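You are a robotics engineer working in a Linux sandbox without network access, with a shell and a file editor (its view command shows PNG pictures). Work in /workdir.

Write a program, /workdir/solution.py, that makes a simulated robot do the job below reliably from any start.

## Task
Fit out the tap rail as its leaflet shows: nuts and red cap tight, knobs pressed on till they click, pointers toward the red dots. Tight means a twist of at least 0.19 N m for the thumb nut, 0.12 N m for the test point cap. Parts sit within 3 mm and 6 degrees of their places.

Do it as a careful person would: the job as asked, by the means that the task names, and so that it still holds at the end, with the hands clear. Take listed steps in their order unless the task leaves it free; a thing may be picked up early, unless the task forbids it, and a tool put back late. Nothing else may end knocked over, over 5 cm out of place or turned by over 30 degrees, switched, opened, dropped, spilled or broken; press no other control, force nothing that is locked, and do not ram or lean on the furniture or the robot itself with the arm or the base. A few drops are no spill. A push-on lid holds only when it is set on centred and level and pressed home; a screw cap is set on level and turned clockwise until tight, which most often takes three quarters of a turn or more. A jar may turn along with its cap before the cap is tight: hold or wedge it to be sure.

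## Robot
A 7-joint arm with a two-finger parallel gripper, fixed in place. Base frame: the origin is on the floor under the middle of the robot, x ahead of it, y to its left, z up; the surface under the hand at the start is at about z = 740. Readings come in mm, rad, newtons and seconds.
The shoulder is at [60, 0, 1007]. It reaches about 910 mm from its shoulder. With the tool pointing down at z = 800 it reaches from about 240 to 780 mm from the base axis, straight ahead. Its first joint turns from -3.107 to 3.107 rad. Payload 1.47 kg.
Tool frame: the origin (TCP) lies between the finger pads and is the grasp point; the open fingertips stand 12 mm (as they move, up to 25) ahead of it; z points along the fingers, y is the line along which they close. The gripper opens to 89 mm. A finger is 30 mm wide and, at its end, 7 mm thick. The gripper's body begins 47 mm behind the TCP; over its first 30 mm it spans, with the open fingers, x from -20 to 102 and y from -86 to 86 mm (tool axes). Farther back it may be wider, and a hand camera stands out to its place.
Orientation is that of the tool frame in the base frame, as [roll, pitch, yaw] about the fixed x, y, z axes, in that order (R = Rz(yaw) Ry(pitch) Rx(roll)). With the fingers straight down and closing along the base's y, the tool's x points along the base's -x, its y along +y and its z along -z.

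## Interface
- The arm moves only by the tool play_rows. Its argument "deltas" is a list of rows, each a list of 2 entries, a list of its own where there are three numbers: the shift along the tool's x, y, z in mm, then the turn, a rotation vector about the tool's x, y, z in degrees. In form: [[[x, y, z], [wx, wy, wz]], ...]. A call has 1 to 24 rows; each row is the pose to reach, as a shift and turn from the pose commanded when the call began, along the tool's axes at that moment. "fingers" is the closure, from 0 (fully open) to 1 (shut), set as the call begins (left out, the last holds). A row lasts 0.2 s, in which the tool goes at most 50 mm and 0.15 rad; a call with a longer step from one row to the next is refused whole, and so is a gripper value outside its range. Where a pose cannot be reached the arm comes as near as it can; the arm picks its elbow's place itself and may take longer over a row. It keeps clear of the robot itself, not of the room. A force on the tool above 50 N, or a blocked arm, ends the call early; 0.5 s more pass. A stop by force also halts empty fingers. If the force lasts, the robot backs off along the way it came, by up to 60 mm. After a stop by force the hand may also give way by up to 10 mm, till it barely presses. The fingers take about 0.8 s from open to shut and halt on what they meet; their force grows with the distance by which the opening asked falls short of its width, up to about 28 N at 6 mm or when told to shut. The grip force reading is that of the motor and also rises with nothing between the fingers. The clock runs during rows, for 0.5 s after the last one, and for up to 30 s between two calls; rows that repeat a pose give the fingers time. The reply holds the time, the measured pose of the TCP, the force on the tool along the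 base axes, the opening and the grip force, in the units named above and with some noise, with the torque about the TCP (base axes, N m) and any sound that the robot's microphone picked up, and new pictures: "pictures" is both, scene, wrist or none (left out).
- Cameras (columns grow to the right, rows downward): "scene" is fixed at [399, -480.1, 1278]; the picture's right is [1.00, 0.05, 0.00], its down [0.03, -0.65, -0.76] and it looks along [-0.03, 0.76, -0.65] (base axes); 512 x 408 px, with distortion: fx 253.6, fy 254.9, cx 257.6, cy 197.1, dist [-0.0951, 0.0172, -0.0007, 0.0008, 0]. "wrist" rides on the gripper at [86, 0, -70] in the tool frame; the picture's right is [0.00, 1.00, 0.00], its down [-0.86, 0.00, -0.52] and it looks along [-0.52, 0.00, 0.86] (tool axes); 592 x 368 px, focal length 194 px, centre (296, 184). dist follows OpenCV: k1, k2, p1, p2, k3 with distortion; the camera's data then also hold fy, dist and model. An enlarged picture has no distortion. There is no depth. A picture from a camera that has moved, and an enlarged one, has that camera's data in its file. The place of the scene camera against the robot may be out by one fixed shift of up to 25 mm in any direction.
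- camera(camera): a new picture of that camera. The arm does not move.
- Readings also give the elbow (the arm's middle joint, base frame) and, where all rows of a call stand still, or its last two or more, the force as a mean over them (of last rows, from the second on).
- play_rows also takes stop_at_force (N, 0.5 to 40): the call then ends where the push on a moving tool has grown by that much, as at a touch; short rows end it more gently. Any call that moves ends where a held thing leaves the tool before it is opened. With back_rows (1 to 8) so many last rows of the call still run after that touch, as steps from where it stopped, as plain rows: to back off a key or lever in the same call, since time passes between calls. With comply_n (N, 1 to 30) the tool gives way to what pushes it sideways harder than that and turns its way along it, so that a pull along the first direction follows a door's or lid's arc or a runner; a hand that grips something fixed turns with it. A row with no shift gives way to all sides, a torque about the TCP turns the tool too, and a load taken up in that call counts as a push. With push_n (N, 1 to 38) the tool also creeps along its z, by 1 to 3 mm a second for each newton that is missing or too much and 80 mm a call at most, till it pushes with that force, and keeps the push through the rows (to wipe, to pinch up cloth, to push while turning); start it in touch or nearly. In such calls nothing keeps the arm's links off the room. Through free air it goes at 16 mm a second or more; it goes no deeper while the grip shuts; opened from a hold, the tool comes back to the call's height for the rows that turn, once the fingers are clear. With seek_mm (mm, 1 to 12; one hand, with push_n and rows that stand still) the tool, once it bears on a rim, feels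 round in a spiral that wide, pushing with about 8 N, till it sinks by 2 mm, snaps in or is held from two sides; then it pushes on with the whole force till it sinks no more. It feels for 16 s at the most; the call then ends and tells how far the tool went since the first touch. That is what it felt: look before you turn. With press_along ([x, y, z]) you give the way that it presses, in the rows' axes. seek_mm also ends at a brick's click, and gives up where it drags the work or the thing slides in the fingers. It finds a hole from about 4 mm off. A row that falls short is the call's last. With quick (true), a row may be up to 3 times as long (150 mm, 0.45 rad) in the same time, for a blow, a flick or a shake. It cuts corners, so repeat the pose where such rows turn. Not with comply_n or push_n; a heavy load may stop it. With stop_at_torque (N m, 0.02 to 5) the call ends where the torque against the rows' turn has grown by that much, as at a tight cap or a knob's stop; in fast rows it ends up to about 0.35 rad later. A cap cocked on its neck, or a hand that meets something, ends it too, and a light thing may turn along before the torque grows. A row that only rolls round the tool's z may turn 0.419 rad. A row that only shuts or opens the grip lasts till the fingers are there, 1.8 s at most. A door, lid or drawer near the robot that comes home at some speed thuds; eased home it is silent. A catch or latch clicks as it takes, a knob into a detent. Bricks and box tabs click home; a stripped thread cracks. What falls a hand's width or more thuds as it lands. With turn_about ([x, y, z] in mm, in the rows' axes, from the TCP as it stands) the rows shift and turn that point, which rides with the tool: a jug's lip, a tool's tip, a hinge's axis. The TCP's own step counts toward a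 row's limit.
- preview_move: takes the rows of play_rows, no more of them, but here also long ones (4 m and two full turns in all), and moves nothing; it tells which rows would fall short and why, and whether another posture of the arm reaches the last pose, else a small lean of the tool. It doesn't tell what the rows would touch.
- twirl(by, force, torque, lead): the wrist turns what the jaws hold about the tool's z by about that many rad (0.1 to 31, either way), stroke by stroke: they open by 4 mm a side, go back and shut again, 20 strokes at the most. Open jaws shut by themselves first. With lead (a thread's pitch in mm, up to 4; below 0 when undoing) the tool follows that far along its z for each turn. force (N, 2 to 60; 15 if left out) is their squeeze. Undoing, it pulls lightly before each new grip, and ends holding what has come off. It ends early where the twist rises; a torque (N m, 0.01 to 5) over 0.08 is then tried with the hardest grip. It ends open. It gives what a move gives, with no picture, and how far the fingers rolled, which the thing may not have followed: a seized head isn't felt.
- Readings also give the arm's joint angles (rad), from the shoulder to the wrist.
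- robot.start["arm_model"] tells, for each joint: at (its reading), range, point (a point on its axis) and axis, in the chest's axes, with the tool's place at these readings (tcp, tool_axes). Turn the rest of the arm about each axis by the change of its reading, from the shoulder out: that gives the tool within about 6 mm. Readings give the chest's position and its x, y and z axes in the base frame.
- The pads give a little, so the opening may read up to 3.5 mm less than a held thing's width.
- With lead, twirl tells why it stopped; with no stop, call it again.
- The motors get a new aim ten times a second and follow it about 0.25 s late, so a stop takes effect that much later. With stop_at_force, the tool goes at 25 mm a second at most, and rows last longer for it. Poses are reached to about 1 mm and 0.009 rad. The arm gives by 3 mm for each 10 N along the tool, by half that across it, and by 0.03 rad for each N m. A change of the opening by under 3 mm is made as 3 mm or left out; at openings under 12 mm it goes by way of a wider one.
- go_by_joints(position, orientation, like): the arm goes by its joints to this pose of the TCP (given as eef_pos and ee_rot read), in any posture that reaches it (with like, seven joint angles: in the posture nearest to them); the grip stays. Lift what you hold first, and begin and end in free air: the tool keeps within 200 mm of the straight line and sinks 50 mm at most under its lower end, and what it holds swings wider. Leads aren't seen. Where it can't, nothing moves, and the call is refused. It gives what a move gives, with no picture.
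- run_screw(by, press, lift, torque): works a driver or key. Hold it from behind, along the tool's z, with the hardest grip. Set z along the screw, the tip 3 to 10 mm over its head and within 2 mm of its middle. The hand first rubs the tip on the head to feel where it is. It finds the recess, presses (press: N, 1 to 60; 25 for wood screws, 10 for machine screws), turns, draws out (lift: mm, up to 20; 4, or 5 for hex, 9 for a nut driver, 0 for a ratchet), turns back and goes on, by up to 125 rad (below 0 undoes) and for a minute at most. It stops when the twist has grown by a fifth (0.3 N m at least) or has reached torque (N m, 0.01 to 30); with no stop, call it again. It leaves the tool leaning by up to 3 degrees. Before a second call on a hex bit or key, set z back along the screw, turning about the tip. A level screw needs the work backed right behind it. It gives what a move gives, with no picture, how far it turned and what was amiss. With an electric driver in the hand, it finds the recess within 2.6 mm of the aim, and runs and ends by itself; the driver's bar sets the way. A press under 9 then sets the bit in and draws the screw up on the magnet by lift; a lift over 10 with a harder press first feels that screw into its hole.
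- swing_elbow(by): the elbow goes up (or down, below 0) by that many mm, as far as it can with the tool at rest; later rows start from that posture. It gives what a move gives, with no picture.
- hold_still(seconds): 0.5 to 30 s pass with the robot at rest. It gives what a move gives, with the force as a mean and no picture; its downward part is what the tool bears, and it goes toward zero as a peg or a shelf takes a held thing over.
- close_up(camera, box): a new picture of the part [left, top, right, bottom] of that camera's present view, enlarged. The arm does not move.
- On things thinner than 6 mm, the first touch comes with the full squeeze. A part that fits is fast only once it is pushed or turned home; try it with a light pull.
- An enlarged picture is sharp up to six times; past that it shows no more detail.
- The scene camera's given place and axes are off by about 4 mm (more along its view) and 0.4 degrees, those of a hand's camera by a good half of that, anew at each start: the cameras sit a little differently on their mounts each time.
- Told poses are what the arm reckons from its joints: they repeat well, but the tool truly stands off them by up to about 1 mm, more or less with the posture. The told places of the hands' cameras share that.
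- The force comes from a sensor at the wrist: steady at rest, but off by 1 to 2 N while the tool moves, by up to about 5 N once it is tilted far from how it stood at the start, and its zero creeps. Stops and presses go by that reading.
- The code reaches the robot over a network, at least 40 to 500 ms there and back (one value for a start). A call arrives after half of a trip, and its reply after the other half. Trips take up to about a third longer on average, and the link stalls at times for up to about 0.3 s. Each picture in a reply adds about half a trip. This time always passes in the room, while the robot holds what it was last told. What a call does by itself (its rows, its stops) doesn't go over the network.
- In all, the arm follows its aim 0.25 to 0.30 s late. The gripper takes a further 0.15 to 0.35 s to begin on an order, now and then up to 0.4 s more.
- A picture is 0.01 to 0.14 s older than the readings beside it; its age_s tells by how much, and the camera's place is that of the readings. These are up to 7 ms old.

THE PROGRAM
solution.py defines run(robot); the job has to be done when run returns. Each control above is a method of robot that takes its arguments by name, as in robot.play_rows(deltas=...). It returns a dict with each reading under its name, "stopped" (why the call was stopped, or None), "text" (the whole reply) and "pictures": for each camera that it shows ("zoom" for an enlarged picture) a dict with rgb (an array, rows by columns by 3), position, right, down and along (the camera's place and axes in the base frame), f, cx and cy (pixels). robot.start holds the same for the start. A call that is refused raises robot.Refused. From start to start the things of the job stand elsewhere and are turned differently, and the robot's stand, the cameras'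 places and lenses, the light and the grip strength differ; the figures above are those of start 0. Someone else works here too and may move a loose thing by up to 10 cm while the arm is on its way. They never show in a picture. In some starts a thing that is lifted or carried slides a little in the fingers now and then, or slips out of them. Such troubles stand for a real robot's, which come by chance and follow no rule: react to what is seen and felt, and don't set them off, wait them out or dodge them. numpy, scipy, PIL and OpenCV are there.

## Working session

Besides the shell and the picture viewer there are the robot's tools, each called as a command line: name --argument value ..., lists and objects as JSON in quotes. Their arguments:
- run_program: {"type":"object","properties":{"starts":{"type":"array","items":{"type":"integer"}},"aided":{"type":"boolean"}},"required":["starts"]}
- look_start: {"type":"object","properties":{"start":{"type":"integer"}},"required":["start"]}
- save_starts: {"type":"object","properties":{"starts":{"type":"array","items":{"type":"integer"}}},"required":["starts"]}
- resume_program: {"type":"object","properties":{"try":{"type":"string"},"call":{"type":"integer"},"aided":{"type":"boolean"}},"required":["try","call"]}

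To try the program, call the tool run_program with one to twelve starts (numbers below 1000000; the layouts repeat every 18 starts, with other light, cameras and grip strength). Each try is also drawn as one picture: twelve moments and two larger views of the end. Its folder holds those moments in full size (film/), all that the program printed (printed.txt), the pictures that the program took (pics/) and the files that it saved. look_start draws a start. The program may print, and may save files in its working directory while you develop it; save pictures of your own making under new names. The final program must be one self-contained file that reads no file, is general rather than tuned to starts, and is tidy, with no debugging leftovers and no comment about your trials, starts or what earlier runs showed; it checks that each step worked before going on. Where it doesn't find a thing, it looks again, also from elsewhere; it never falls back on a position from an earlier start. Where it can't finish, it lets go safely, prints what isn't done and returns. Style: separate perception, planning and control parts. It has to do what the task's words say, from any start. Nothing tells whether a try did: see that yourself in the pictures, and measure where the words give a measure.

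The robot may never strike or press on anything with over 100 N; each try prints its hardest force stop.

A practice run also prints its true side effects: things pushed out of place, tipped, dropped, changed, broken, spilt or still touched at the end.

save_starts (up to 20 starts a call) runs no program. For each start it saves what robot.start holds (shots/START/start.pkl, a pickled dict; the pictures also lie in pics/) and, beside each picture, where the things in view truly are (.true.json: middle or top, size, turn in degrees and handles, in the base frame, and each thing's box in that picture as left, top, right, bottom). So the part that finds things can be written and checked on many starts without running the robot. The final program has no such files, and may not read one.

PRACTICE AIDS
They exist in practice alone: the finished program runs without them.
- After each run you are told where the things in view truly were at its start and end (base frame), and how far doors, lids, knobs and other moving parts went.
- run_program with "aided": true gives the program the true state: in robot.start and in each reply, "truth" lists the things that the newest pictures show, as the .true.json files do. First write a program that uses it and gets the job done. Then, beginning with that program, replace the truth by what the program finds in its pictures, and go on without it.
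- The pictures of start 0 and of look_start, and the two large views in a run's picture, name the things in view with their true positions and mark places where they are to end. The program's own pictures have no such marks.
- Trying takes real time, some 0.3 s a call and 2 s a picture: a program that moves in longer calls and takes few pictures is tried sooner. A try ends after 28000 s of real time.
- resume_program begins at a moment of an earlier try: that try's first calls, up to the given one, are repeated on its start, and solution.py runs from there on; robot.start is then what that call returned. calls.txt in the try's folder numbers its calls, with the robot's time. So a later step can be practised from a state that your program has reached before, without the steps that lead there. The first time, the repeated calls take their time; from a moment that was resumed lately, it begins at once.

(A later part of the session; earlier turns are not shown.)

run_program --starts '[51,61,62,63,64,65,66,67,68,69,70,71]'

```text
start 51: the program ran to its end; ended at 1619 s after 739 calls; force stops 0; side effects: none; picture: runs/052_start51/film.png
truly, at the start (base frame, mm): tap seal middle [491.0, 282.0, 744.0], turned 79.0 degrees; gas tap middle [514.0, 176.0, 776.0], turned 86.0 degrees; spark switch middle [721.0, 5.0, 746.0], turned -14.0 degrees; bezel middle [459.0, 62.0, 744.0], turned -94.0 degrees; tap seal middle [399.0, 302.0, 744.0], turned 23.0 degrees; gas tap middle [675.0, 391.0, 776.0], turned -46.0 degrees; spark switch middle [756.0, -74.0, 746.0], turned -100.0 degrees; bezel middle [526.0, 53.0, 744.0], turned 131.0 degrees; tap seal middle [519.0, 129.0, 744.0], turned 39.0 degrees; gas tap middle [487.0, 377.0, 776.0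], turned -48.0 degrees; spark switch middle [506.0, -141.0, 746.0], turned -90.0 degrees; bezel middle [475.0, -27.0, 744.0], turned 55.0 degrees; control panel middle [705.0, 191.0, 745.0], turned -93.0 degrees; control knob middle [615.0, -143.0, 753.0], turned -10.0 degrees; control knob middle [666.0, -58.0, 753.0], turned -159.0 degrees; control knob middle [730.0, -138.0, 753.0], turned 126.0 degrees
truly, at the end (base frame, mm): gas tap middle [607.0, 165.0, 818.0], turned -89.0 degrees; bezel middle [594.0, 235.0, 826.0], turned -55.0 degrees; gas tap middle [607.0, 95.0, 818.0], turned -91.0 degrees; bezel middle [594.0, 165.0, 826.0], turned -20.0 degrees; gas tap middle [607.0, 235.0, 818.0], turned -91.0 degrees; bezel middle [594.0, 95.0, 826.0], turned 75.0 degrees; control panel middle [593.0, 160.0, 816.0], turned -90.0 degrees; control knob middle [593.0, 165.0, 847.0], turned -91.0 degrees; control knob middle [593.0, 235.0, 847.0], turned -91.0 degrees; control knob middle [593.0, 95.0, 847.0], turned -90.0 degrees; thumb nut middle [593.0, 43.0, 829.0], turned 147.0 degrees; test point cap middle [593.0, -13.0, 790.0], turned 158.0 degrees; tap rail leaflet middle [888.0, 223.0, 873.0], turned -93.0 degrees; tin leaflet middle [894.0, -210.0, 873.0], turned -90.0 degrees; orange t-shirt middle [651.0, -306.0, 773.0], its own corners (two of the hem, then the upper outer ends) [[570.0, -313.0, 741.0], [642.0, -300.0, 741.0], [696.0, -407.0, 741.0], [594.0, -230.0, 741.0]], the middle of its top edge [736.0, -328.0, 743.0], 21% lying open
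spark switch at x = 70 on the rail: the fingers met something over the spark switch
The tap rail is fitted out.

start 61: the program ran to its end; ended at 1812 s after 911 calls; force stops 0; side effects: none; picture: runs/052_start61/film.png
truly, at the start (base frame, mm): tap seal middle [527.0, 218.0, 744.0], turned -36.0 degrees; gas tap middle [437.0, 68.0, 776.0], turned -128.0 degrees; spark switch middle [725.0, -121.0, 746.0], turned -91.0 degrees; bezel middle [627.0, -284.0, 744.0], turned -90.0 degrees; tap seal middle [465.0, 148.0, 744.0], turned 62.0 degrees; gas tap middle [452.0, 288.0, 776.0], turned 19.0 degrees; spark switch middle [759.0, -186.0, 746.0], turned 89.0 degrees; bezel middle [630.0, -210.0, 744.0], turned 162.0 degrees; tap seal middle [680.0, -108.0, 744.0], turned -20.0 degrees; gas tap middle [695.0, 280.0, 776.0], turned 115.0 degrees; spark switch middle [561.0, -280.0, 746.0], turned -64.0 degrees; bezel middle [500.0, -147.0, 744.0], turned -6.0 degrees; control panel middle [718.0, 55.0, 745.0], turned -88.0 degrees; control knob middle [528.0, -47.0, 753.0], turned -40.0 degrees; control knob middle [696.0, -191.0, 753.0], turned -58.0 degrees; control knob middle [743.0, -257.0, 753.0], turned -135.0 degrees
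truly, at the end (base frame, mm): gas tap middle [607.0, 15.0, 818.0], turned -90.0 degrees; bezel middle [594.0, -55.0, 826.0], turned 0.0 degrees; gas tap middle [608.0, 85.0, 818.0], turned -90.0 degrees; bezel middle [594.0, 85.0, 826.0], turned -56.0 degrees; gas tap middle [608.0, -55.0, 818.0], turned -91.0 degrees; bezel middle [593.0, 15.0, 826.0], turned 14.0 degrees; control panel middle [593.0, 10.0, 816.0], turned -90.0 degrees; control knob middle [594.0, 85.0, 847.0], turned -88.0 degrees; control knob middle [593.0, 15.0, 847.0], turned -90.0 degrees; control knob middle [594.0, -55.0, 847.0], turned -88.0 degrees; thumb nut middle [593.0, -107.0, 829.0], turned 141.0 degrees; thumb nut middle [593.0, 127.0, 829.0], turned -171.0 degrees; test point cap middle [593.0, -163.0, 790.0], turned -16.0 degrees; tap rail leaflet middle [893.0, 129.0, 873.0], turned -91.0 degrees; tin leaflet middle [892.0, -360.0, 873.0], turned -90.0 degrees; orange t-shirt middle [651.0, -456.0, 773.0], its own corners (two of the hem, then the upper outer ends) [[570.0, -463.0, 741.0], [642.0, -451.0, 741.0], [696.0, -557.0, 741.0], [594.0, -381.0, 741.0]], the middle of its top edge [736.0, -479.0, 743.0], 21% lying open
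control panel at x = 0 on the rail: the arm did not arrive: stopped in row 5: the held thing left the tool; the commanded pose is now the measured one
knob at x = 70 on the rail: the arm did not arrive: stopped in row 7: the held thing left the tool; the commanded pose is now the measured one
The tap rail is fitted out.

start 62: the program ran to its end; ended at 1615 s after 794 calls; force stops 0; side effects: none; picture: runs/052_start62/film.png
truly, at the start (base frame, mm): tap seal middle [410.0, 372.0, 744.0], turned -142.0 degrees; gas tap middle [510.0, -9.0, 776.0], turned 153.0 degrees; spark switch middle [707.0, -63.0, 746.0], turned -176.0 degrees; bezel middle [510.0, 201.0, 744.0], turned -49.0 degrees; tap seal middle [404.0, 37.0, 744.0], turned -97.0 degrees; gas tap middle [613.0, 322.0, 776.0], turned -66.0 degrees; spark switch middle [751.0, -127.0, 746.0], turned 54.0 degrees; bezel middle [514.0, -76.0, 744.0], turned -86.0 degrees; tap seal middle [441.0, 309.0, 744.0], turned -81.0 degrees; gas tap middle [391.0, 209.0, 776.0], turned -77.0 degrees; spark switch middle [467.0, -222.0, 746.0], turned 95.0 degrees; bezel middle [509.0, -151.0, 744.0], turned -86.0 degrees; control panel middle [713.0, 115.0, 745.0], turned -88.0 degrees; control knob middle [560.0, -211.0, 753.0], turned -93.0 degrees; control knob middle [649.0, -233.0, 753.0], turned -126.0 degrees; control knob middle [758.0, -230.0, 753.0], turned 73.0 degrees
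truly, at the end (base frame, mm): gas tap middle [607.0, 136.0, 818.0], turned -89.0 degrees; bezel middle [594.0, 135.0, 826.0], turned -3.0 degrees; gas tap middle [607.0, -5.0, 818.0], turned -90.0 degrees; bezel middle [594.0, 65.0, 826.0], turned 63.0 degrees; gas tap middle [608.0, 65.0, 818.0], turned -90.0 degrees; bezel middle [594.0, -5.0, 826.0], turned -65.0 degrees; control panel middle [594.0, 60.0, 816.0], turned -90.0 degrees; control knob middle [594.0, 65.0, 847.0], turned -94.0 degrees; control knob middle [593.0, 135.0, 847.0], turned -91.0 degrees; control knob middle [593.0, -5.0, 847.0], turned -90.0 degrees; thumb nut middle [593.0, -57.0, 829.0], turned 3.0 degrees; thumb nut middle [593.0, 177.0, 829.0], turned -41.0 degrees; test point cap middle [593.0, -113.0, 790.0], turned 120.0 degrees; tap rail leaflet middle [892.0, 110.0, 873.0], turned -90.0 degrees; tin leaflet middle [892.0, -310.0, 873.0], turned -90.0 degrees; orange t-shirt middle [651.0, -406.0, 773.0], its own corners (two of the hem, then the upper outer ends) [[570.0, -413.0, 741.0], [642.0, -400.0, 741.0], [696.0, -507.0, 741.0], [594.0, -330.0, 741.0]], the middle of its top edge [736.0, -428.0, 743.0], 21% lying open
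seal at x = 0 on the rail: it is not in its place
knob at x = 70 on the rail: it does not point to its dot
The tap rail is fitted out.

start 63: the program ran to its end; ended at 1472 s after 673 calls; force stops 0; side effects: none; picture: runs/052_start63/film.png
truly, at the start (base frame, mm): tap seal middle [495.0, 97.0, 744.0], turned -111.0 degrees; gas tap middle [533.0, 299.0, 776.0], turned -96.0 degrees; spark switch middle [449.0, 47.0, 746.0], turned 156.0 degrees; bezel middle [513.0, -22.0, 744.0], turned -1.0 degrees; tap seal middle [408.0, 257.0, 744.0], turned -120.0 degrees; gas tap middle [619.0, 296.0, 776.0], turned -72.0 degrees; spark switch middle [708.0, -133.0, 746.0], turned -95.0 degrees; bezel middle [503.0, -78.0, 744.0], turned -90.0 degrees; tap seal middle [496.0, 29.0, 744.0], turned -27.0 degrees; gas tap middle [486.0, 202.0, 776.0], turned 171.0 degrees; spark switch middle [590.0, -181.0, 746.0], turned -69.0 degrees; bezel middle [488.0, -155.0, 744.0], turned 139.0 degrees; control panel middle [726.0, 92.0, 745.0], turned -91.0 degrees; control knob middle [558.0, -244.0, 753.0], turned 165.0 degrees; control knob middle [714.0, -80.0, 753.0], turned 173.0 degrees; control knob middle [725.0, -209.0, 753.0], turned 152.0 degrees
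truly, at the end (base frame, mm): gas tap middle [608.0, 135.0, 818.0], turned -91.0 degrees; bezel middle [594.0, 65.0, 826.0], turned 158.0 degrees; gas tap middle [607.0, -5.0, 818.0], turned -90.0 degrees; bezel middle [594.0, -5.0, 826.0], turned -70.0 degrees; gas tap middle [607.0, 65.0, 818.0], turned -90.0 degrees; bezel middle [594.0, 135.0, 826.0], turned -151.0 degrees; control panel middle [593.0, 61.0, 816.0], turned -90.0 degrees; control knob middle [593.0, -5.0, 847.0], turned -89.0 degrees; control knob middle [593.0, 65.0, 847.0], turned -94.0 degrees; control knob middle [594.0, 135.0, 847.0], turned -90.0 degrees; thumb nut middle [593.0, 177.0, 829.0], turned -75.0 degrees; thumb nut middle [593.0, -57.0, 829.0], turned -169.0 degrees; test point cap middle [593.0, -113.0, 790.0], turned -167.0 degrees; tap rail leaflet middle [880.0, 160.0, 873.0], turned -93.0 degrees; tin leaflet middle [892.0, -310.0, 873.0], turned -90.0 degrees; orange t-shirt middle [651.0, -406.0, 773.0], its own corners (two of the hem, then the upper outer ends) [[570.0, -413.0, 741.0], [642.0, -401.0, 741.0], [696.0, -507.0, 741.0], [594.0, -331.0, 741.0]], the middle of its top edge [736.0, -429.0, 743.0], 21% lying open
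The tap rail is fitted out.

start 64: the program ran to its end; ended at 1545 s after 701 calls; force stops 0; side effects: none; picture: runs/052_start64/film.png
truly, at the start (base frame, mm): tap seal middle [488.0, 402.0, 744.0], turned 69.0 degrees; gas tap middle [518.0, 323.0, 776.0], turned 167.0 degrees; spark switch middle [718.0, -14.0, 746.0], turned -105.0 degrees; bezel middle [524.0, 146.0, 744.0], turned 159.0 degrees; tap seal middle [396.0, 213.0, 744.0], turned -123.0 degrees; gas tap middle [468.0, 11.0, 776.0], turned -132.0 degrees; spark switch middle [663.0, -175.0, 746.0], turned 10.0 degrees; bezel middle [529.0, 82.0, 744.0], turned -89.0 degrees; tap seal middle [423.0, 320.0, 744.0], turned -159.0 degrees; gas tap middle [617.0, 355.0, 776.0], turned -12.0 degrees; spark switch middle [550.0, -169.0, 746.0], turned 96.0 degrees; bezel middle [480.0, -71.0, 744.0], turned -67.0 degrees; control panel middle [728.0, 177.0, 745.0], turned -97.0 degrees; control knob middle [562.0, -111.0, 753.0], turned 0.0 degrees; control knob middle [687.0, -70.0, 753.0], turned 87.0 degrees; control knob middle [753.0, -108.0, 753.0], turned -109.0 degrees
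truly, at the end (base frame, mm): gas tap middle [607.0, 185.0, 818.0], turned -90.0 degrees; bezel middle [594.0, 115.0, 826.0], turned -1.0 degrees; gas tap middle [607.0, 45.0, 818.0], turned -90.0 degrees; bezel middle [592.0, 185.0, 826.0], turned 151.0 degrees; gas tap middle [607.0, 115.0, 818.0], turned -91.0 degrees; bezel middle [594.0, 45.0, 826.0], turned -57.0 degrees; control panel middle [593.0, 111.0, 816.0], turned -90.0 degrees; control knob middle [593.0, 115.0, 847.0], turned -90.0 degrees; control knob middle [593.0, 185.0, 847.0], turned -87.0 degrees; control knob middle [593.0, 45.0, 847.0], turned -90.0 degrees; thumb nut middle [593.0, -7.0, 829.0], turned 88.0 degrees; thumb nut middle [593.0, 227.0, 829.0], turned 157.0 degrees; test point cap middle [593.0, -63.0, 790.0], turned -48.0 degrees; tap rail leaflet middle [892.0, 160.0, 873.0], turned -90.0 degrees; tin leaflet middle [892.0, -260.0, 873.0], turned -90.0 degrees; orange t-shirt middle [651.0, -356.0, 773.0], its own corners (two of the hem, then the upper outer ends) [[570.0, -363.0, 741.0], [642.0, -350.0, 741.0], [696.0, -457.0, 741.0], [594.0, -280.0, 741.0]], the middle of its top edge [736.0, -378.0, 743.0], 21% lying open
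red cap at x = 178 on the rail: the red cap is not between the fingers
The tap rail is fitted out.

start 65: the program ran to its end; ended at 1687 s after 734 calls; force stops 0; side effects: none; picture: runs/052_start65/film.png
truly, at the start (base frame, mm): gas tap middle [673.0, 388.0, 776.0], turned 126.0 degrees; spark switch middle [697.0, 216.0, 746.0], turned -147.0 degrees; bezel middle [516.0, 85.0, 744.0], turned 91.0 degrees; gas tap middle [399.0, 381.0, 776.0], turned -11.0 degrees; spark switch middle [741.0, -132.0, 746.0], turned -85.0 degrees; bezel middle [516.0, 2.0, 744.0], turned -84.0 degrees; tap seal middle [606.0, 374.0, 744.0], turned -176.0 degrees; gas tap middle [490.0, 363.0, 776.0], turned 174.0 degrees; spark switch middle [583.0, -102.0, 746.0], turned 169.0 degrees; bezel middle [506.0, -118.0, 744.0], turned 146.0 degrees; control panel middle [370.0, 199.0, 745.0], turned 118.0 degrees; control knob middle [681.0, 34.0, 753.0], turned -96.0 degrees; control knob middle [649.0, -85.0, 753.0], turned 49.0 degrees; control knob middle [728.0, -37.0, 753.0], turned -101.0 degrees; thumb nut middle [604.0, 434.0, 747.0], turned -80.0 degrees; thumb nut middle [492.0, 257.0, 747.0], turned 93.0 degrees
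truly, at the end (base frame, mm): gas tap middle [608.0, 95.0, 818.0], turned -89.0 degrees; bezel middle [594.0, 165.0, 826.0], turned -50.0 degrees; gas tap middle [608.0, 165.0, 818.0], turned -89.0 degrees; bezel middle [594.0, 235.0, 826.0], turned -33.0 degrees; gas tap middle [607.0, 235.0, 818.0], turned -90.0 degrees; bezel middle [594.0, 95.0, 826.0], turned 116.0 degrees; control panel middle [593.0, 160.0, 816.0], turned -90.0 degrees; control knob middle [594.0, 165.0, 847.0], turned -90.0 degrees; control knob middle [593.0, 235.0, 847.0], turned -91.0 degrees; control knob middle [594.0, 95.0, 847.0], turned -90.0 degrees; thumb nut middle [593.0, 277.0, 829.0], turned -19.0 degrees; thumb nut middle [593.0, 43.0, 829.0], turned 109.0 degrees; test point cap middle [593.0, -13.0, 790.0], turned 178.0 degrees; tap rail leaflet middle [891.0, 213.0, 873.0], turned -91.0 degrees; tin leaflet middle [892.0, -210.0, 873.0], turned -90.0 degrees; orange t-shirt middle [651.0, -306.0, 773.0], its own corners (two of the hem, then the upper outer ends) [[570.0, -313.0, 741.0], [642.0, -301.0, 741.0], [696.0, -407.0, 741.0], [594.0, -231.0, 741.0]], the middle of its top edge [736.0, -329.0, 743.0], 21% lying open
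The tap rail is fitted out.

start 66: the program ran to its end; ended at 1460 s after 712 calls; force stops 0; side effects: none; picture: runs/052_start66/film.png
truly, at the start (base frame, mm): tap seal middle [176.0, -446.0, 744.0], turned -65.0 degrees; gas tap middle [175.0, -346.0, 776.0], turned 40.0 degrees; spark switch middle [-29.0, -407.0, 746.0], turned 57.0 degrees; bezel middle [-180.0, -664.0, 744.0], turned 113.0 degrees; tap seal middle [215.0, -421.0, 744.0], turned -158.0 degrees; gas tap middle [131.0, -483.0, 776.0], turned -173.0 degrees; spark switch middle [-194.0, -443.0, 746.0], turned -104.0 degrees; bezel middle [98.0, -391.0, 744.0], turned 1.0 degrees; tap seal middle [146.0, -612.0, 744.0], turned -118.0 degrees; gas tap middle [249.0, -575.0, 776.0], turned 119.0 degrees; spark switch middle [-75.0, -470.0, 746.0], turned 164.0 degrees; bezel middle [16.0, -321.0, 744.0], turned -139.0 degrees; control panel middle [39.0, -678.0, 745.0], turned -178.0 degrees; control knob middle [-295.0, -439.0, 753.0], turned -32.0 degrees; control knob middle [-296.0, -618.0, 753.0], turned -70.0 degrees; control knob middle [-256.0, -514.0, 753.0], turned 161.0 degrees
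truly, at the end (base frame, mm): gas tap middle [85.0, -558.0, 818.0], turned -180.0 degrees; bezel middle [86.0, -544.0, 826.0], turned -176.0 degrees; gas tap middle [15.0, -558.0, 818.0], turned 180.0 degrees; bezel middle [15.0, -544.0, 826.0], turned -9.0 degrees; gas tap middle [-55.0, -558.0, 818.0], turned -179.0 degrees; bezel middle [-55.0, -544.0, 826.0], turned -150.0 degrees; control panel middle [11.0, -543.0, 816.0], turned -180.0 degrees; control knob middle [85.0, -544.0, 847.0], turned -180.0 degrees; control knob middle [-55.0, -543.0, 847.0], turned 179.0 degrees; control knob middle [15.0, -544.0, 847.0], turned 179.0 degrees; thumb nut middle [127.0, -543.0, 829.0], turned 179.0 degrees; thumb nut middle [-107.0, -543.0, 829.0], turned 160.0 degrees; test point cap middle [-163.0, -543.0, 790.0], turned 152.0 degrees; tap rail leaflet middle [87.0, -839.0, 873.0], turned -179.0 degrees; tin leaflet middle [-360.0, -842.0, 873.0], turned 180.0 degrees; orange t-shirt middle [-456.0, -601.0, 773.0], its own corners (two of the hem, then the upper outer ends) [[-463.0, -520.0, 741.0], [-451.0, -592.0, 741.0], [-557.0, -646.0, 741.0], [-381.0, -544.0, 741.0]], the middle of its top edge [-479.0, -686.0, 743.0], 21% lying open
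The tap rail is fitted out.

start 67: the program ran to its end; ended at 1513 s after 715 calls; force stops 0; side effects: none; picture: runs/052_start67/film.png
truly, at the start (base frame, mm): tap seal middle [653.0, 293.0, 744.0], turned 1.0 degrees; gas tap middle [506.0, 353.0, 776.0], turned -53.0 degrees; spark switch middle [752.0, -36.0, 746.0], turned -146.0 degrees; bezel middle [369.0, 304.0, 744.0], turned -17.0 degrees; tap seal middle [637.0, 331.0, 744.0], turned 44.0 degrees; gas tap middle [416.0, 392.0, 776.0], turned -152.0 degrees; spark switch middle [734.0, -200.0, 746.0], turned -77.0 degrees; bezel middle [469.0, 11.0, 744.0], turned 29.0 degrees; tap seal middle [420.0, 276.0, 744.0], turned -130.0 degrees; gas tap middle [354.0, 221.0, 776.0], turned 77.0 degrees; spark switch middle [679.0, -116.0, 746.0], turned 21.0 degrees; bezel middle [491.0, -188.0, 744.0], turned -113.0 degrees; control panel middle [729.0, 156.0, 745.0], turned -96.0 degrees; control knob middle [468.0, -76.0, 753.0], turned -37.0 degrees; control knob middle [601.0, -175.0, 753.0], turned 16.0 degrees; control knob middle [687.0, -52.0, 753.0], turned -113.0 degrees
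truly, at the end (base frame, mm): gas tap middle [608.0, 115.0, 818.0], turned -90.0 degrees; bezel middle [594.0, 45.0, 826.0], turned -58.0 degrees; gas tap middle [607.0, 45.0, 818.0], turned -91.0 degrees; bezel middle [594.0, 115.0, 826.0], turned 69.0 degrees; gas tap middle [607.0, 186.0, 818.0], turned -89.0 degrees; bezel middle [594.0, 186.0, 826.0], turned -152.0 degrees; control panel middle [594.0, 111.0, 816.0], turned -90.0 degrees; control knob middle [593.0, 185.0, 847.0], turned -90.0 degrees; control knob middle [594.0, 115.0, 847.0], turned -90.0 degrees; control knob middle [593.0, 45.0, 847.0], turned -93.0 degrees; thumb nut middle [593.0, 227.0, 829.0], turned -27.0 degrees; thumb nut middle [593.0, -7.0, 829.0], turned 23.0 degrees; test point cap middle [593.0, -63.0, 790.0], turned 1.0 degrees; tap rail leaflet middle [892.0, 160.0, 873.0], turned -90.0 degrees; tin leaflet middle [892.0, -260.0, 873.0], turned -90.0 degrees; orange t-shirt middle [651.0, -356.0, 773.0], its own corners (two of the hem, then the upper outer ends) [[570.0, -363.0, 741.0], [642.0, -350.0, 741.0], [696.0, -457.0, 741.0], [594.0, -280.0, 741.0]], the middle of its top edge [736.0, -378.0, 743.0], 21% lying open
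seal at x = 0 on the rail: it is not in its place
The tap rail is fitted out.

start 68: the program ran to its end; ended at 1606 s after 740 calls; force stops 0; side effects: none; picture: runs/052_start68/film.png
truly, at the start (base frame, mm): tap seal middle [582.0, 278.0, 744.0], turned 85.0 degrees; gas tap middle [455.0, 159.0, 776.0], turned 68.0 degrees; spark switch middle [556.0, -164.0, 746.0], turned 85.0 degrees; bezel middle [495.0, 40.0, 744.0], turned 88.0 degrees; tap seal middle [573.0, 43.0, 744.0], turned -43.0 degrees; gas tap middle [732.0, 258.0, 776.0], turned -113.0 degrees; spark switch middle [733.0, -189.0, 746.0], turned 88.0 degrees; bezel middle [549.0, -79.0, 744.0], turned -36.0 degrees; tap seal middle [365.0, 96.0, 744.0], turned -32.0 degrees; gas tap middle [663.0, 217.0, 776.0], turned -30.0 degrees; spark switch middle [571.0, -224.0, 746.0], turned 151.0 degrees; bezel middle [653.0, -232.0, 744.0], turned 76.0 degrees; control panel middle [790.0, 53.0, 745.0], turned -89.0 degrees; control knob middle [790.0, -147.0, 753.0], turned -19.0 degrees; control knob middle [538.0, -296.0, 753.0], turned -156.0 degrees; control knob middle [780.0, -259.0, 753.0], turned -31.0 degrees
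truly, at the end (base frame, mm): gas tap middle [657.0, 85.0, 818.0], turned -90.0 degrees; bezel middle [643.0, 85.0, 826.0], turned 127.0 degrees; gas tap middle [657.0, -55.0, 818.0], turned -90.0 degrees; bezel middle [644.0, 15.0, 826.0], turned 105.0 degrees; gas tap middle [658.0, 15.0, 818.0], turned -89.0 degrees; bezel middle [644.0, -55.0, 826.0], turned 136.0 degrees; control panel middle [644.0, 9.0, 816.0], turned -90.0 degrees; control knob middle [644.0, 15.0, 847.0], turned -90.0 degrees; control knob middle [643.0, 85.0, 847.0], turned -90.0 degrees; control knob middle [643.0, -55.0, 847.0], turned -90.0 degrees; thumb nut middle [643.0, -107.0, 829.0], turned -61.0 degrees; thumb nut middle [643.0, 127.0, 829.0], turned 28.0 degrees; test point cap middle [643.0, -163.0, 790.0], turned -99.0 degrees; tap rail leaflet middle [942.0, 60.0, 873.0], turned -90.0 degrees; tin leaflet middle [942.0, -360.0, 873.0], turned -90.0 degrees; orange t-shirt middle [701.0, -456.0, 773.0], its own corners (two of the hem, then the upper outer ends) [[620.0, -463.0, 741.0], [692.0, -451.0, 741.0], [746.0, -557.0, 741.0], [644.0, -381.0, 741.0]], the middle of its top edge [786.0, -479.0, 743.0], 21% lying open
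The tap rail is fitted out.

start 69: the program ran to its end; ended at 1851 s after 838 calls; force stops 0; side effects: none; picture: runs/052_start69/film.png
truly, at the start (base frame, mm): tap seal middle [491.0, 282.0, 744.0], turned 79.0 degrees; gas tap middle [514.0, 176.0, 776.0], turned 86.0 degrees; spark switch middle [721.0, 5.0, 746.0], turned -14.0 degrees; bezel middle [459.0, 62.0, 744.0], turned -94.0 degrees; tap seal middle [399.0, 302.0, 744.0], turned 23.0 degrees; gas tap middle [675.0, 391.0, 776.0], turned -46.0 degrees; spark switch middle [756.0, -74.0, 746.0], turned -100.0 degrees; bezel middle [526.0, 53.0, 744.0], turned 131.0 degrees; tap seal middle [519.0, 129.0, 744.0], turned 39.0 degrees; gas tap middle [487.0, 377.0, 776.0], turned -48.0 degrees; spark switch middle [506.0, -141.0, 746.0], turned -90.0 degrees; bezel middle [475.0, -27.0, 744.0], turned 55.0 degrees; control panel middle [705.0, 191.0, 745.0], turned -93.0 degrees; control knob middle [615.0, -143.0, 753.0], turned -10.0 degrees; control knob middle [666.0, -58.0, 753.0], turned -159.0 degrees; control knob middle [730.0, -138.0, 753.0], turned 126.0 degrees
truly, at the end (base frame, mm): gas tap middle [607.0, 235.0, 818.0], turned -90.0 degrees; bezel middle [594.0, 235.0, 826.0], turned -54.0 degrees; gas tap middle [607.0, 95.0, 818.0], turned -89.0 degrees; bezel middle [593.0, 165.0, 826.0], turned -20.0 degrees; gas tap middle [607.0, 165.0, 818.0], turned -91.0 degrees; bezel middle [594.0, 95.0, 826.0], turned 75.0 degrees; control panel middle [593.0, 161.0, 816.0], turned -90.0 degrees; control knob middle [593.0, 95.0, 847.0], turned -92.0 degrees; control knob middle [593.0, 235.0, 847.0], turned -90.0 degrees; control knob middle [593.0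, 165.0, 847.0], turned -90.0 degrees; thumb nut middle [593.0, 277.0, 829.0], turned 172.0 degrees; thumb nut middle [593.0, 43.0, 829.0], turned 139.0 degrees; test point cap middle [593.0, -13.0, 790.0], turned 148.0 degrees; tap rail leaflet middle [888.0, 223.0, 873.0], turned -93.0 degrees; tin leaflet middle [894.0, -209.0, 873.0], turned -90.0 degrees; orange t-shirt middle [651.0, -306.0, 773.0], its own corners (two of the hem, then the upper outer ends) [[570.0, -313.0, 741.0], [642.0, -300.0, 741.0], [696.0, -407.0, 741.0], [594.0, -232.0, 741.0]], the middle of its top edge [736.0, -328.0, 743.0], 21% lying open
spark switch at x = 70 on the rail: the fingers met something over the spark switch
knob at x = 0 on the rail: the arm did not arrive: stopped in row 6: the held thing left the tool; the commanded pose is now the measured one
knob at x = 0 on the rail: it does not point to its dot
The tap rail is fitted out.

start 70: the program ran to its end; ended at 1713 s after 823 calls; force stops 0; side effects: none; picture: runs/052_start70/film.png
truly, at the start (base frame, mm): tap seal middle [339.0, -416.0, 744.0], turned 38.0 degrees; gas tap middle [191.0, -295.0, 776.0], turned 31.0 degrees; spark switch middle [-22.0, -678.0, 746.0], turned -166.0 degrees; bezel middle [91.0, -461.0, 744.0], turned -168.0 degrees; tap seal middle [311.0, -606.0, 744.0], turned -77.0 degrees; gas tap middle [312.0, -550.0, 776.0], turned -23.0 degrees; spark switch middle [50.0, -404.0, 746.0], turned -179.0 degrees; bezel middle [-26.0, -448.0, 744.0], turned 131.0 degrees; tap seal middle [148.0, -469.0, 744.0], turned -127.0 degrees; gas tap middle [229.0, -417.0, 776.0], turned 106.0 degrees; spark switch middle [-143.0, -443.0, 746.0], turned -146.0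 degrees; bezel middle [-173.0, -509.0, 744.0], turned -86.0 degrees; control panel middle [168.0, -682.0, 745.0], turned -174.0 degrees; control knob middle [-87.0, -698.0, 753.0], turned -84.0 degrees; control knob middle [-175.0, -576.0, 753.0], turned 25.0 degrees; control knob middle [-170.0, -657.0, 753.0], turned -52.0 degrees
truly, at the end (base frame, mm): gas tap middle [185.0, -558.0, 818.0], turned -179.0 degrees; bezel middle [115.0, -544.0, 826.0], turned 53.0 degrees; gas tap middle [115.0, -558.0, 818.0], turned -180.0 degrees; bezel middle [185.0, -544.0, 826.0], turned -160.0 degrees; gas tap middle [45.0, -557.0, 818.0], turned 180.0 degrees; bezel middle [44.0, -544.0, 826.0], turned -26.0 degrees; control panel middle [109.0, -543.0, 816.0], turned 180.0 degrees; control knob middle [45.0, -543.0, 847.0], turned -180.0 degrees; control knob middle [115.0, -544.0, 847.0], turned 179.0 degrees; control knob middle [185.0, -544.0, 847.0], turned -180.0 degrees; thumb nut middle [-7.0, -543.0, 829.0], turned 124.0 degrees; thumb nut middle [227.0, -543.0, 829.0], turned -16.0 degrees; test point cap middle [-63.0, -543.0, 790.0], turned -162.0 degrees; tap rail leaflet middle [199.0, -842.0, 873.0], turned -178.0 degrees; tin leaflet middle [-260.0, -842.0, 873.0], turned 180.0 degrees; orange t-shirt middle [-356.0, -601.0, 773.0], its own corners (two of the hem, then the upper outer ends) [[-363.0, -520.0, 741.0], [-351.0, -592.0, 741.0], [-457.0, -646.0, 741.0], [-281.0, -544.0, 741.0]], the middle of its top edge [-379.0, -686.0, 743.0], 21% lying open
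tap at x = -70 on the rail: the arm did not arrive: stopped in row 5: the held thing left the tool; the commanded pose is now the measured one
control panel at x = 0 on the rail: the arm did not arrive: stopped in row 5: the held thing left the tool; the commanded pose is now the measured one
knob at x = -70 on the rail: it does not point to its dot
The tap rail is fitted out.

start 71: the program ran to its end; ended at 1705 s after 826 calls; force stops 0; side effects: none; picture: runs/052_start71/film.png
truly, at the start (base frame, mm): tap seal middle [695.0, 341.0, 744.0], turned 97.0 degrees; gas tap middle [520.0, 67.0, 776.0], turned 142.0 degrees; spark switch middle [553.0, 148.0, 746.0], turned -105.0 degrees; bezel middle [575.0, -94.0, 744.0], turned -6.0 degrees; tap seal middle [573.0, 76.0, 744.0], turned -170.0 degrees; gas tap middle [502.0, 252.0, 776.0], turned -164.0 degrees; spark switch middle [790.0, -124.0, 746.0], turned -138.0 degrees; bezel middle [522.0, -20.0, 744.0], turned 116.0 degrees; tap seal middle [555.0, 274.0, 744.0], turned -28.0 degrees; gas tap middle [789.0, 346.0, 776.0], turned 120.0 degrees; spark switch middle [532.0, -173.0, 746.0], turned -2.0 degrees; bezel middle [515.0, -103.0, 744.0], turned 82.0 degrees; control panel middle [758.0, 172.0, 745.0], turned -91.0 degrees; control knob middle [623.0, -159.0, 753.0], turned 92.0 degrees; control knob middle [724.0, -97.0, 753.0], turned 70.0 degrees; control knob middle [691.0, -155.0, 753.0], turned -80.0 degrees
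truly, at the end (base frame, mm): gas tap middle [657.0, 185.0, 818.0], turned -90.0 degrees; bezel middle [644.0, 45.0, 826.0], turned 3.0 degrees; gas tap middle [657.0, 115.0, 818.0], turned -90.0 degrees; bezel middle [643.0, 116.0, 826.0], turned 145.0 degrees; gas tap middle [658.0, 45.0, 818.0], turned -90.0 degrees; bezel middle [643.0, 185.0, 826.0], turned 143.0 degrees; control panel middle [643.0, 111.0, 816.0], turned -90.0 degrees; control knob middle [643.0, 185.0, 847.0], turned -89.0 degrees; control knob middle [643.0, 115.0, 847.0], turned -91.0 degrees; control knob middle [644.0, 45.0, 847.0], turned -90.0 degrees; thumb nut middle [643.0, 227.0, 829.0], turned 68.0 degrees; thumb nut middle [643.0, -7.0, 829.0], turned 9.0 degrees; test point cap middle [643.0, -63.0, 790.0], turned -85.0 degrees; tap rail leaflet middle [946.0, 179.0, 873.0], turned -89.0 degrees; tin leaflet middle [942.0, -260.0, 873.0], turned -90.0 degrees; orange t-shirt middle [701.0, -356.0, 773.0], its own corners (two of the hem, then the upper outer ends) [[620.0, -363.0, 741.0], [692.0, -350.0, 741.0], [746.0, -457.0, 741.0], [644.0, -280.0, 741.0]], the middle of its top edge [786.0, -378.0, 743.0], 21% lying open
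seal at x = 70 on the rail: the fingers did not close on the seal as they should
knob at x = 0 on the rail: it does not point to its dot
The tap rail is fitted out.
```

```bash
cd /workdir; for s in 51 69; do grep -B5 -A12 "met something" runs/052_start$s/log.txt | cut -c1-170; echo; done; grep -B4 -A8 "did not close" runs/052_start71/log.txt | cut -c1-170; echo; grep -B9 -A6 "not in its place" runs/052_start6[27]/log.txt | cut -c23-190; grep -E "twist|^SEAT 1[12]" runs/052_start51/log.txt | cut -c1-100
```

```text
   sight_seated 0.69 [0.33 0.09 0.21] -0.59
SEAT 9 spark switch at x = 70 on the rail call 359 t 667.9 real 755 j [ 0.2   0.41  0.12  1.83 -0.05  0.92  0.34]
   next_move spark switch direct tilt 0 -> 0 grip 31+14 lean 0 -> 0 clear 14.24 -14.73
   look_at spark switch [755.06 -73.19] -> 0.75 [ 1.22 -0.76  0.03] 0.42
   feel met at [-0.18 -0.15  6.52] [-0.01  0.27  0.25] [ 0.02 -0.11 -0.01]
PRINT #364 spark switch at x = 70 on the rail: the fingers met something over the spark switch
   sight_seated 0.11 [-0.12 -0.03 14.83] -0.21
   examine #382 spark switch [756.28 -73.95] -> 0.78 [755.39 -73.7  747.37] axis [-0. -0.  1.]
   next_move spark switch direct tilt 0 -> 0 grip 26+12 lean 0 -> 0 clear 34.26 -0.73
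   look_at spark switch [755.39 -73.7 ] -> 0.72 [0.2  0.3  0.61] -0.28
   grasp gap 26.1 28.3 [-0.35  0.   31.28] foot z -1.09
   sight_held 0.63 [-0.05  0.01  0.06] -0.05 | free 0.65 [0.   0.1  0.16] [-0.44  0.88 -0.02]
   sight_pin [-0.47  0.24 -0.6 ]
   feel met at [0.18 0.05 4.05] [-0.16  0.17 -0.02] [ 0.06 -0.13  0.  ]
   insert [-0.05  0.18  0.05]
   sight_seated 0.62 [-0.15  0.18  0.25] -0.27
SEAT 10 control panel at x = 0 on the rail call 408 t 779.6 real 893 j [ 0.09  0.36  0.1   1.9  -0.05  0.89 -1.36]
   next_move control panel direct tilt 0 -> 0 grip 54+14 lean 0 -> 0 clear 11.44 34.1

   sight_seated 0.73 [ 0.03  0.15 -0.03] 0.21
SEAT 9 spark switch at x = 70 on the rail call 369 t 718.0 real 817 j [ 0.2   0.41  0.11  1.83 -0.05  0.91  0.33]
   next_move spark switch direct tilt 0 -> 0 grip 31+14 lean 0 -> 0 clear 14.54 -13.97
   look_at spark switch [756.29 -75.16] -> 0.76 [0.28 0.62 0.11] 0.53
   feel met at [-0.17 -0.66  8.48] [-0.11  0.01 -0.64] [ 0.    0.01 -0.01]
PRINT #374 spark switch at x = 70 on the rail: the fingers met something over the spark switch
   sight_seated 0.1 [-0.15 -0.02 14.56] 0.23
   examine #392 spark switch [756.57 -74.54] -> 0.76 [756.29 -74.58 745.54] axis [-0.  0.  1.]
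   next_move spark switch direct tilt 0 -> 0 grip 26+12 lean 0 -> 0 clear 34.13 -0.9
   look_at spark switch [756.29 -74.58] -> 0.71 [-0.43  0.51  0.48] -0.08
   grasp gap 26.0 27.9 [-0.1   0.   30.93] foot z -0.74
   sight_held 0.67 [-0.02 -0.2   0.11] -0.22 | free 0.7 [-0.06 -0.17  0.35] [-0.14  0.7   0.17]
   sight_pin [-0.32 -0.37 -0.75]
   feel met at [ 0.13 -0.34  4.57] [-0.43  0.08  0.37] [ 0.03  0.01 -0.02]
   insert [0.41 0.16 0.57]
   sight_seated 0.63 [0.08 0.32 0.76] 0.0
SEAT 10 control panel at x = 0 on the rail call 418 t 832.4 real 944 j [ 0.06  0.36  0.13  1.9  -0.06  0.89 -1.36]
   next_move control panel direct tilt 0 -> 0 grip 54+14 lean 0 -> 0 clear 11.47 33.29

   put_down #185
   next_move seal direct tilt 0 -> 0 grip 18+14 lean 0 -> 0 clear 32.9 28.16
   look_at seal [518.43 385.06] -> 0.79 [0.   0.26 0.67] -0.0
   examine #214 seal [518.89 386.07] -> 0.76 [518.27 385.34 743.3 ] axis [-0. -0.  1.]
PRINT #214 seal at x = 70 on the rail: the fingers did not close on the seal as they should
   sight_seated 0.18 [-0.07 -0.01 -5.27] 0.0
   next_move seal direct tilt 0 -> 0 grip 18+14 lean 0 -> 0 clear 33.19 31.89
   look_at seal [518.52 385.67] -> 0.77 [ 0.12 -0.2   0.78] -0.0
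   grasp gap 16.3 0.9 [-0.42  0.   28.1 ] foot z -1.61
   sight_held 0.58 [-0.09  0.    0.12] -0.0 | free 0.71 [-3.95  0.01  4.  ] [-0.46 -2.23 -0.  ]
   sight_pin [-0.3  -0.25 -0.39]
   feel met at [ 0.21 -0.15  1.54] [ 0.39 -0.2  -2.06] [ 0.03 -0.02 -0.02]
   insert [ 0.15  0.21 13.64]

xt-   sight_held 0.57 [-0.1   0.07  0.1 ] -0.0 | free 0.64 [-2.85  0.25  2.81] [-0.23 -1.75  0.01]
xt-   sight_pin [-0.42 -0.33 -0.78]
xt-   feel met at [ 0.42 -0.29  3.68] [ 0.87  0.27 -0.49] [-0.01 -0.05  0.  ]
xt-   insert [ 0.22  0.25 15.78]
xt-   feel met at [ 0.15 -0.19 19.4 ] [ 0.01 -0.1   0.07] [ 0.01 -0.04  0.01]
xt-   press 26 over floor 10.1 left [-0.19  0.6   0.77]
xt-    STOP #198 play_rows stopped in row 7: the held thing left the tool; the commanded pose is now the measured one
xt-   press 43 over floor 7.7 left [ 1.11 -0.1   1.97]
xt-   sight_seated 0.73 [0.11 0.23 7.23] 0.0
xt:PRINT #202 seal at x = 0 on the rail: it is not in its place
xt-   sight_seated 0.73 [0.22 0.39 7.16] 0.0
xt-   feel met at [-0.15 -0.09 11.3 ] [-0.08 -0.04  0.56] [-0.01 -0.04  0.  ]
xt-   press 26 over floor 2.3 left [-0.08 -0.24  0.96]
xt-   sight_seated 0.7 [ 0.28  0.42 -0.23] 0.0
xt-SEAT 3 seal at x = 70 on the rail call 222 t 419.1 real 533 j [ 0.27  0.39 -0.16  1.94  0.09  0.82 -0.81]
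xt-   next_move seal direct tilt 0 -> 0 grip 18+14 lean 0 -> 0 clear 60.0 29.98

xt-   sight_held 0.59 [-0.07  0.13  0.11] -0.0 | free 0.68 [-2.61  0.24  2.65] [-1.1  -1.77  0.  ]
xt-   sight_pin [-0.31 -0.49 -0.67]
xt-   feel met at [0.03 0.11 3.1 ] [ 1.11  0.09 -1.25] [ 0.08 -0.01  0.01]
xt-   insert [-0.16 -0.04 15.2 ]
xt-   feel met at [ 0.23  0.28 19.46] [-0.58 -0.21  0.87] [ 0.06 -0.03  0.02]
xt-   press 26 over floor 9.56 left [-0.38  0.59  1.07]
xt-    STOP #176 play_rows stopped in row 7: the held thing left the tool; the commanded pose is now the measured one
xt-   press 43 over floor 6.56 left [ 0.62 -0.41  2.27]
xt-   sight_seated 0.76 [-0.08 -0.    6.5 ] 0.0
xt:PRINT #180 seal at x = 0 on the rail: it is not in its place
xt-   sight_seated 0.76 [-0.13 -0.02  6.22] -0.0
xt-   feel met at [-0.27 -0.62 10.66] [-0.12 -0.03  0.57] [ 0.09 -0.04  0.01]
xt-   press 26 over floor 1.96 left [-0.32 -0.53  2.47]
xt-   sight_seated 0.73 [ 0.26  0.37 -0.56] 0.0
xt-SEAT 3 seal at x = 70 on the rail call 200 t 388.4 real 509 j [ 0.08  0.41  0.14  1.9  -0.07  0.83 -0.61]
xt-   next_move seal direct tilt 0 -> 0 grip 18+14 lean 0 -> 0 clear 10.23 60.0
   twirl 16.11 the twist at the wrist rose to 812.9
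   twist 0.2
SEAT 11 thumb nut at x = -112 on the rail call 431 t 819.3 real 928 j [ 0.63  0.43 -0.39  1.81  0.2 
   twirl 1.47 the twist at the wrist rose to 856.8
   twist 0.3
SEAT 12 thumb nut at x = 122 on the rail call 471 t 1026.3 real 1116 j [ 0.64  0.51 -0.2   1.61  0.1
   twirl 1.89 the twist at the wrist rose to 853.4
   twist 0.28
```

View /workdir/runs/052_start51/film.png

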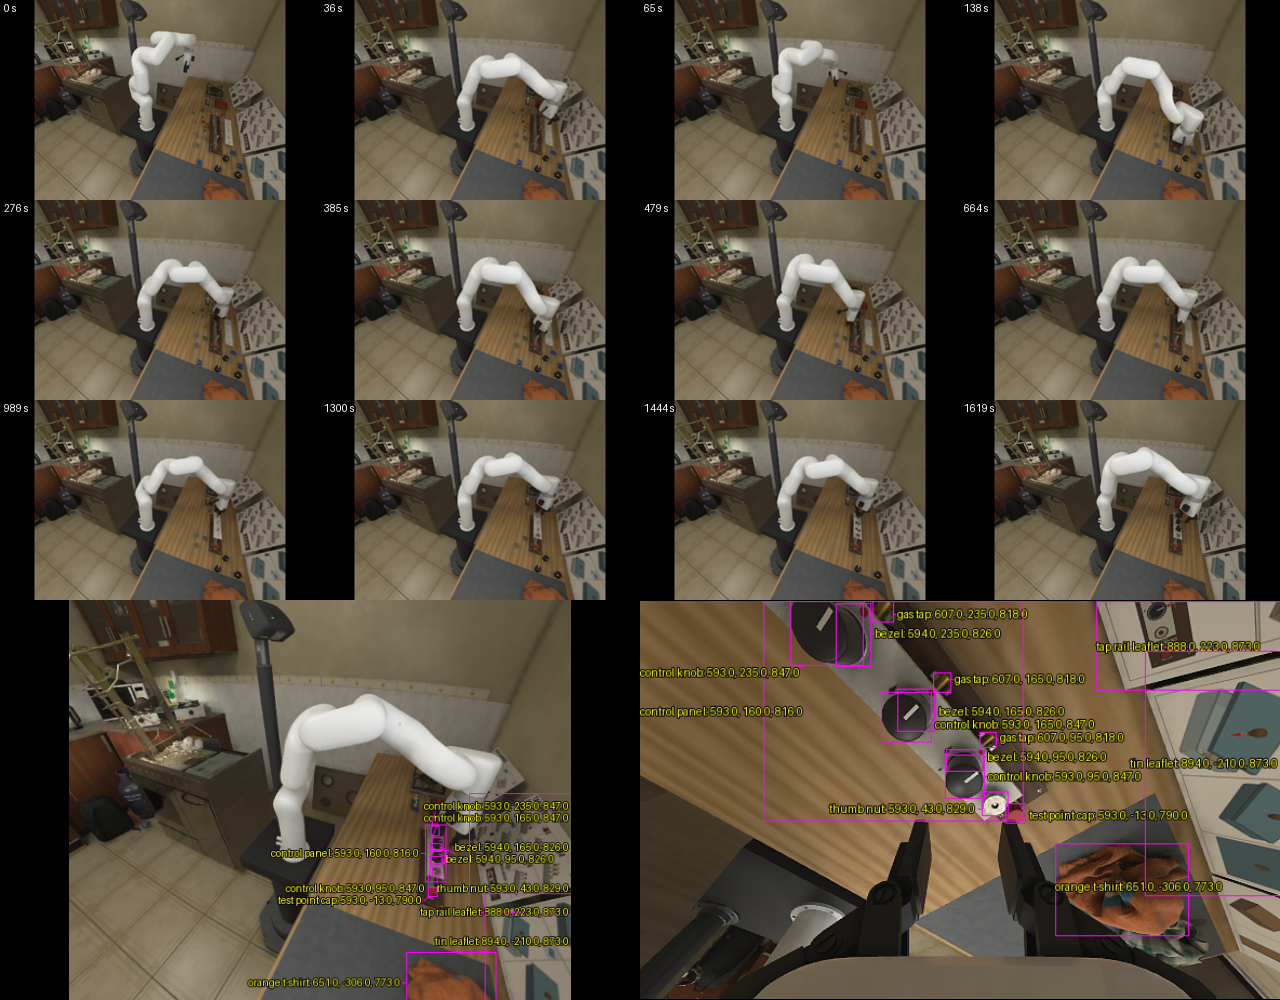

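```bash
cd /workdir; ls; wc -l src/*.py; cat mkcore; cat mkexp; sed -n 140,150p src/30_arm_model.py
```

```text
core.py
dev.py
devrun.py
exp.py
lastpics
lib0.py
lib1.py
mkcore
mkexp
mont.py
pics
py
runs
shots
solution.py
src
start0
tmp
    89 src/00_head.py
   153 src/10_solids.py
   143 src/12_things.py
   188 src/20_view.py
   122 src/24_rail.py
   318 src/26_parts.py
   173 src/30_arm_model.py
   276 src/34_plans.py
   178 src/40_arm.py
   171 src/42_scout.py
   189 src/43_handler.py
   203 src/44_job.py
  2203 total
#!/bin/bash
cd /workdir; cat src/[0-4]*.py > core.py
#!/bin/bash
cd /workdir; ./mkcore; cat core.py devrun.py exp.py > solution.py; python3 -c "import solution"
    def sweep(self, start, start_joints, goal, goal_joints):
        """Tool poses for rows that go round the shoulder and keep the wrist off its stop."""
        swing = wrap(self.bearing(goal.p) - self.bearing(start.p))
        roll = swing - (goal_joints[6] - start_joints[6])
        roll += wrap(goal.yaw - start.yaw - roll)
        lean = rotvec_of(turn(-UP * roll) @ goal.R @ start.R.T)
        count = int(max(abs(swing) * 750 + np.linalg.norm(goal.p - start.p), 350 * (abs(roll) + np.linalg.norm(lean))) / 45) + 1
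        poses = []
        for share in np.arange(1, count + 1) / count:
            radius = (1 - share) * self.radius(start.p) + share * self.radius(goal.p)
            point = self.shoulder + radius * heading(self.bearing(start.p) + share * swing)
```

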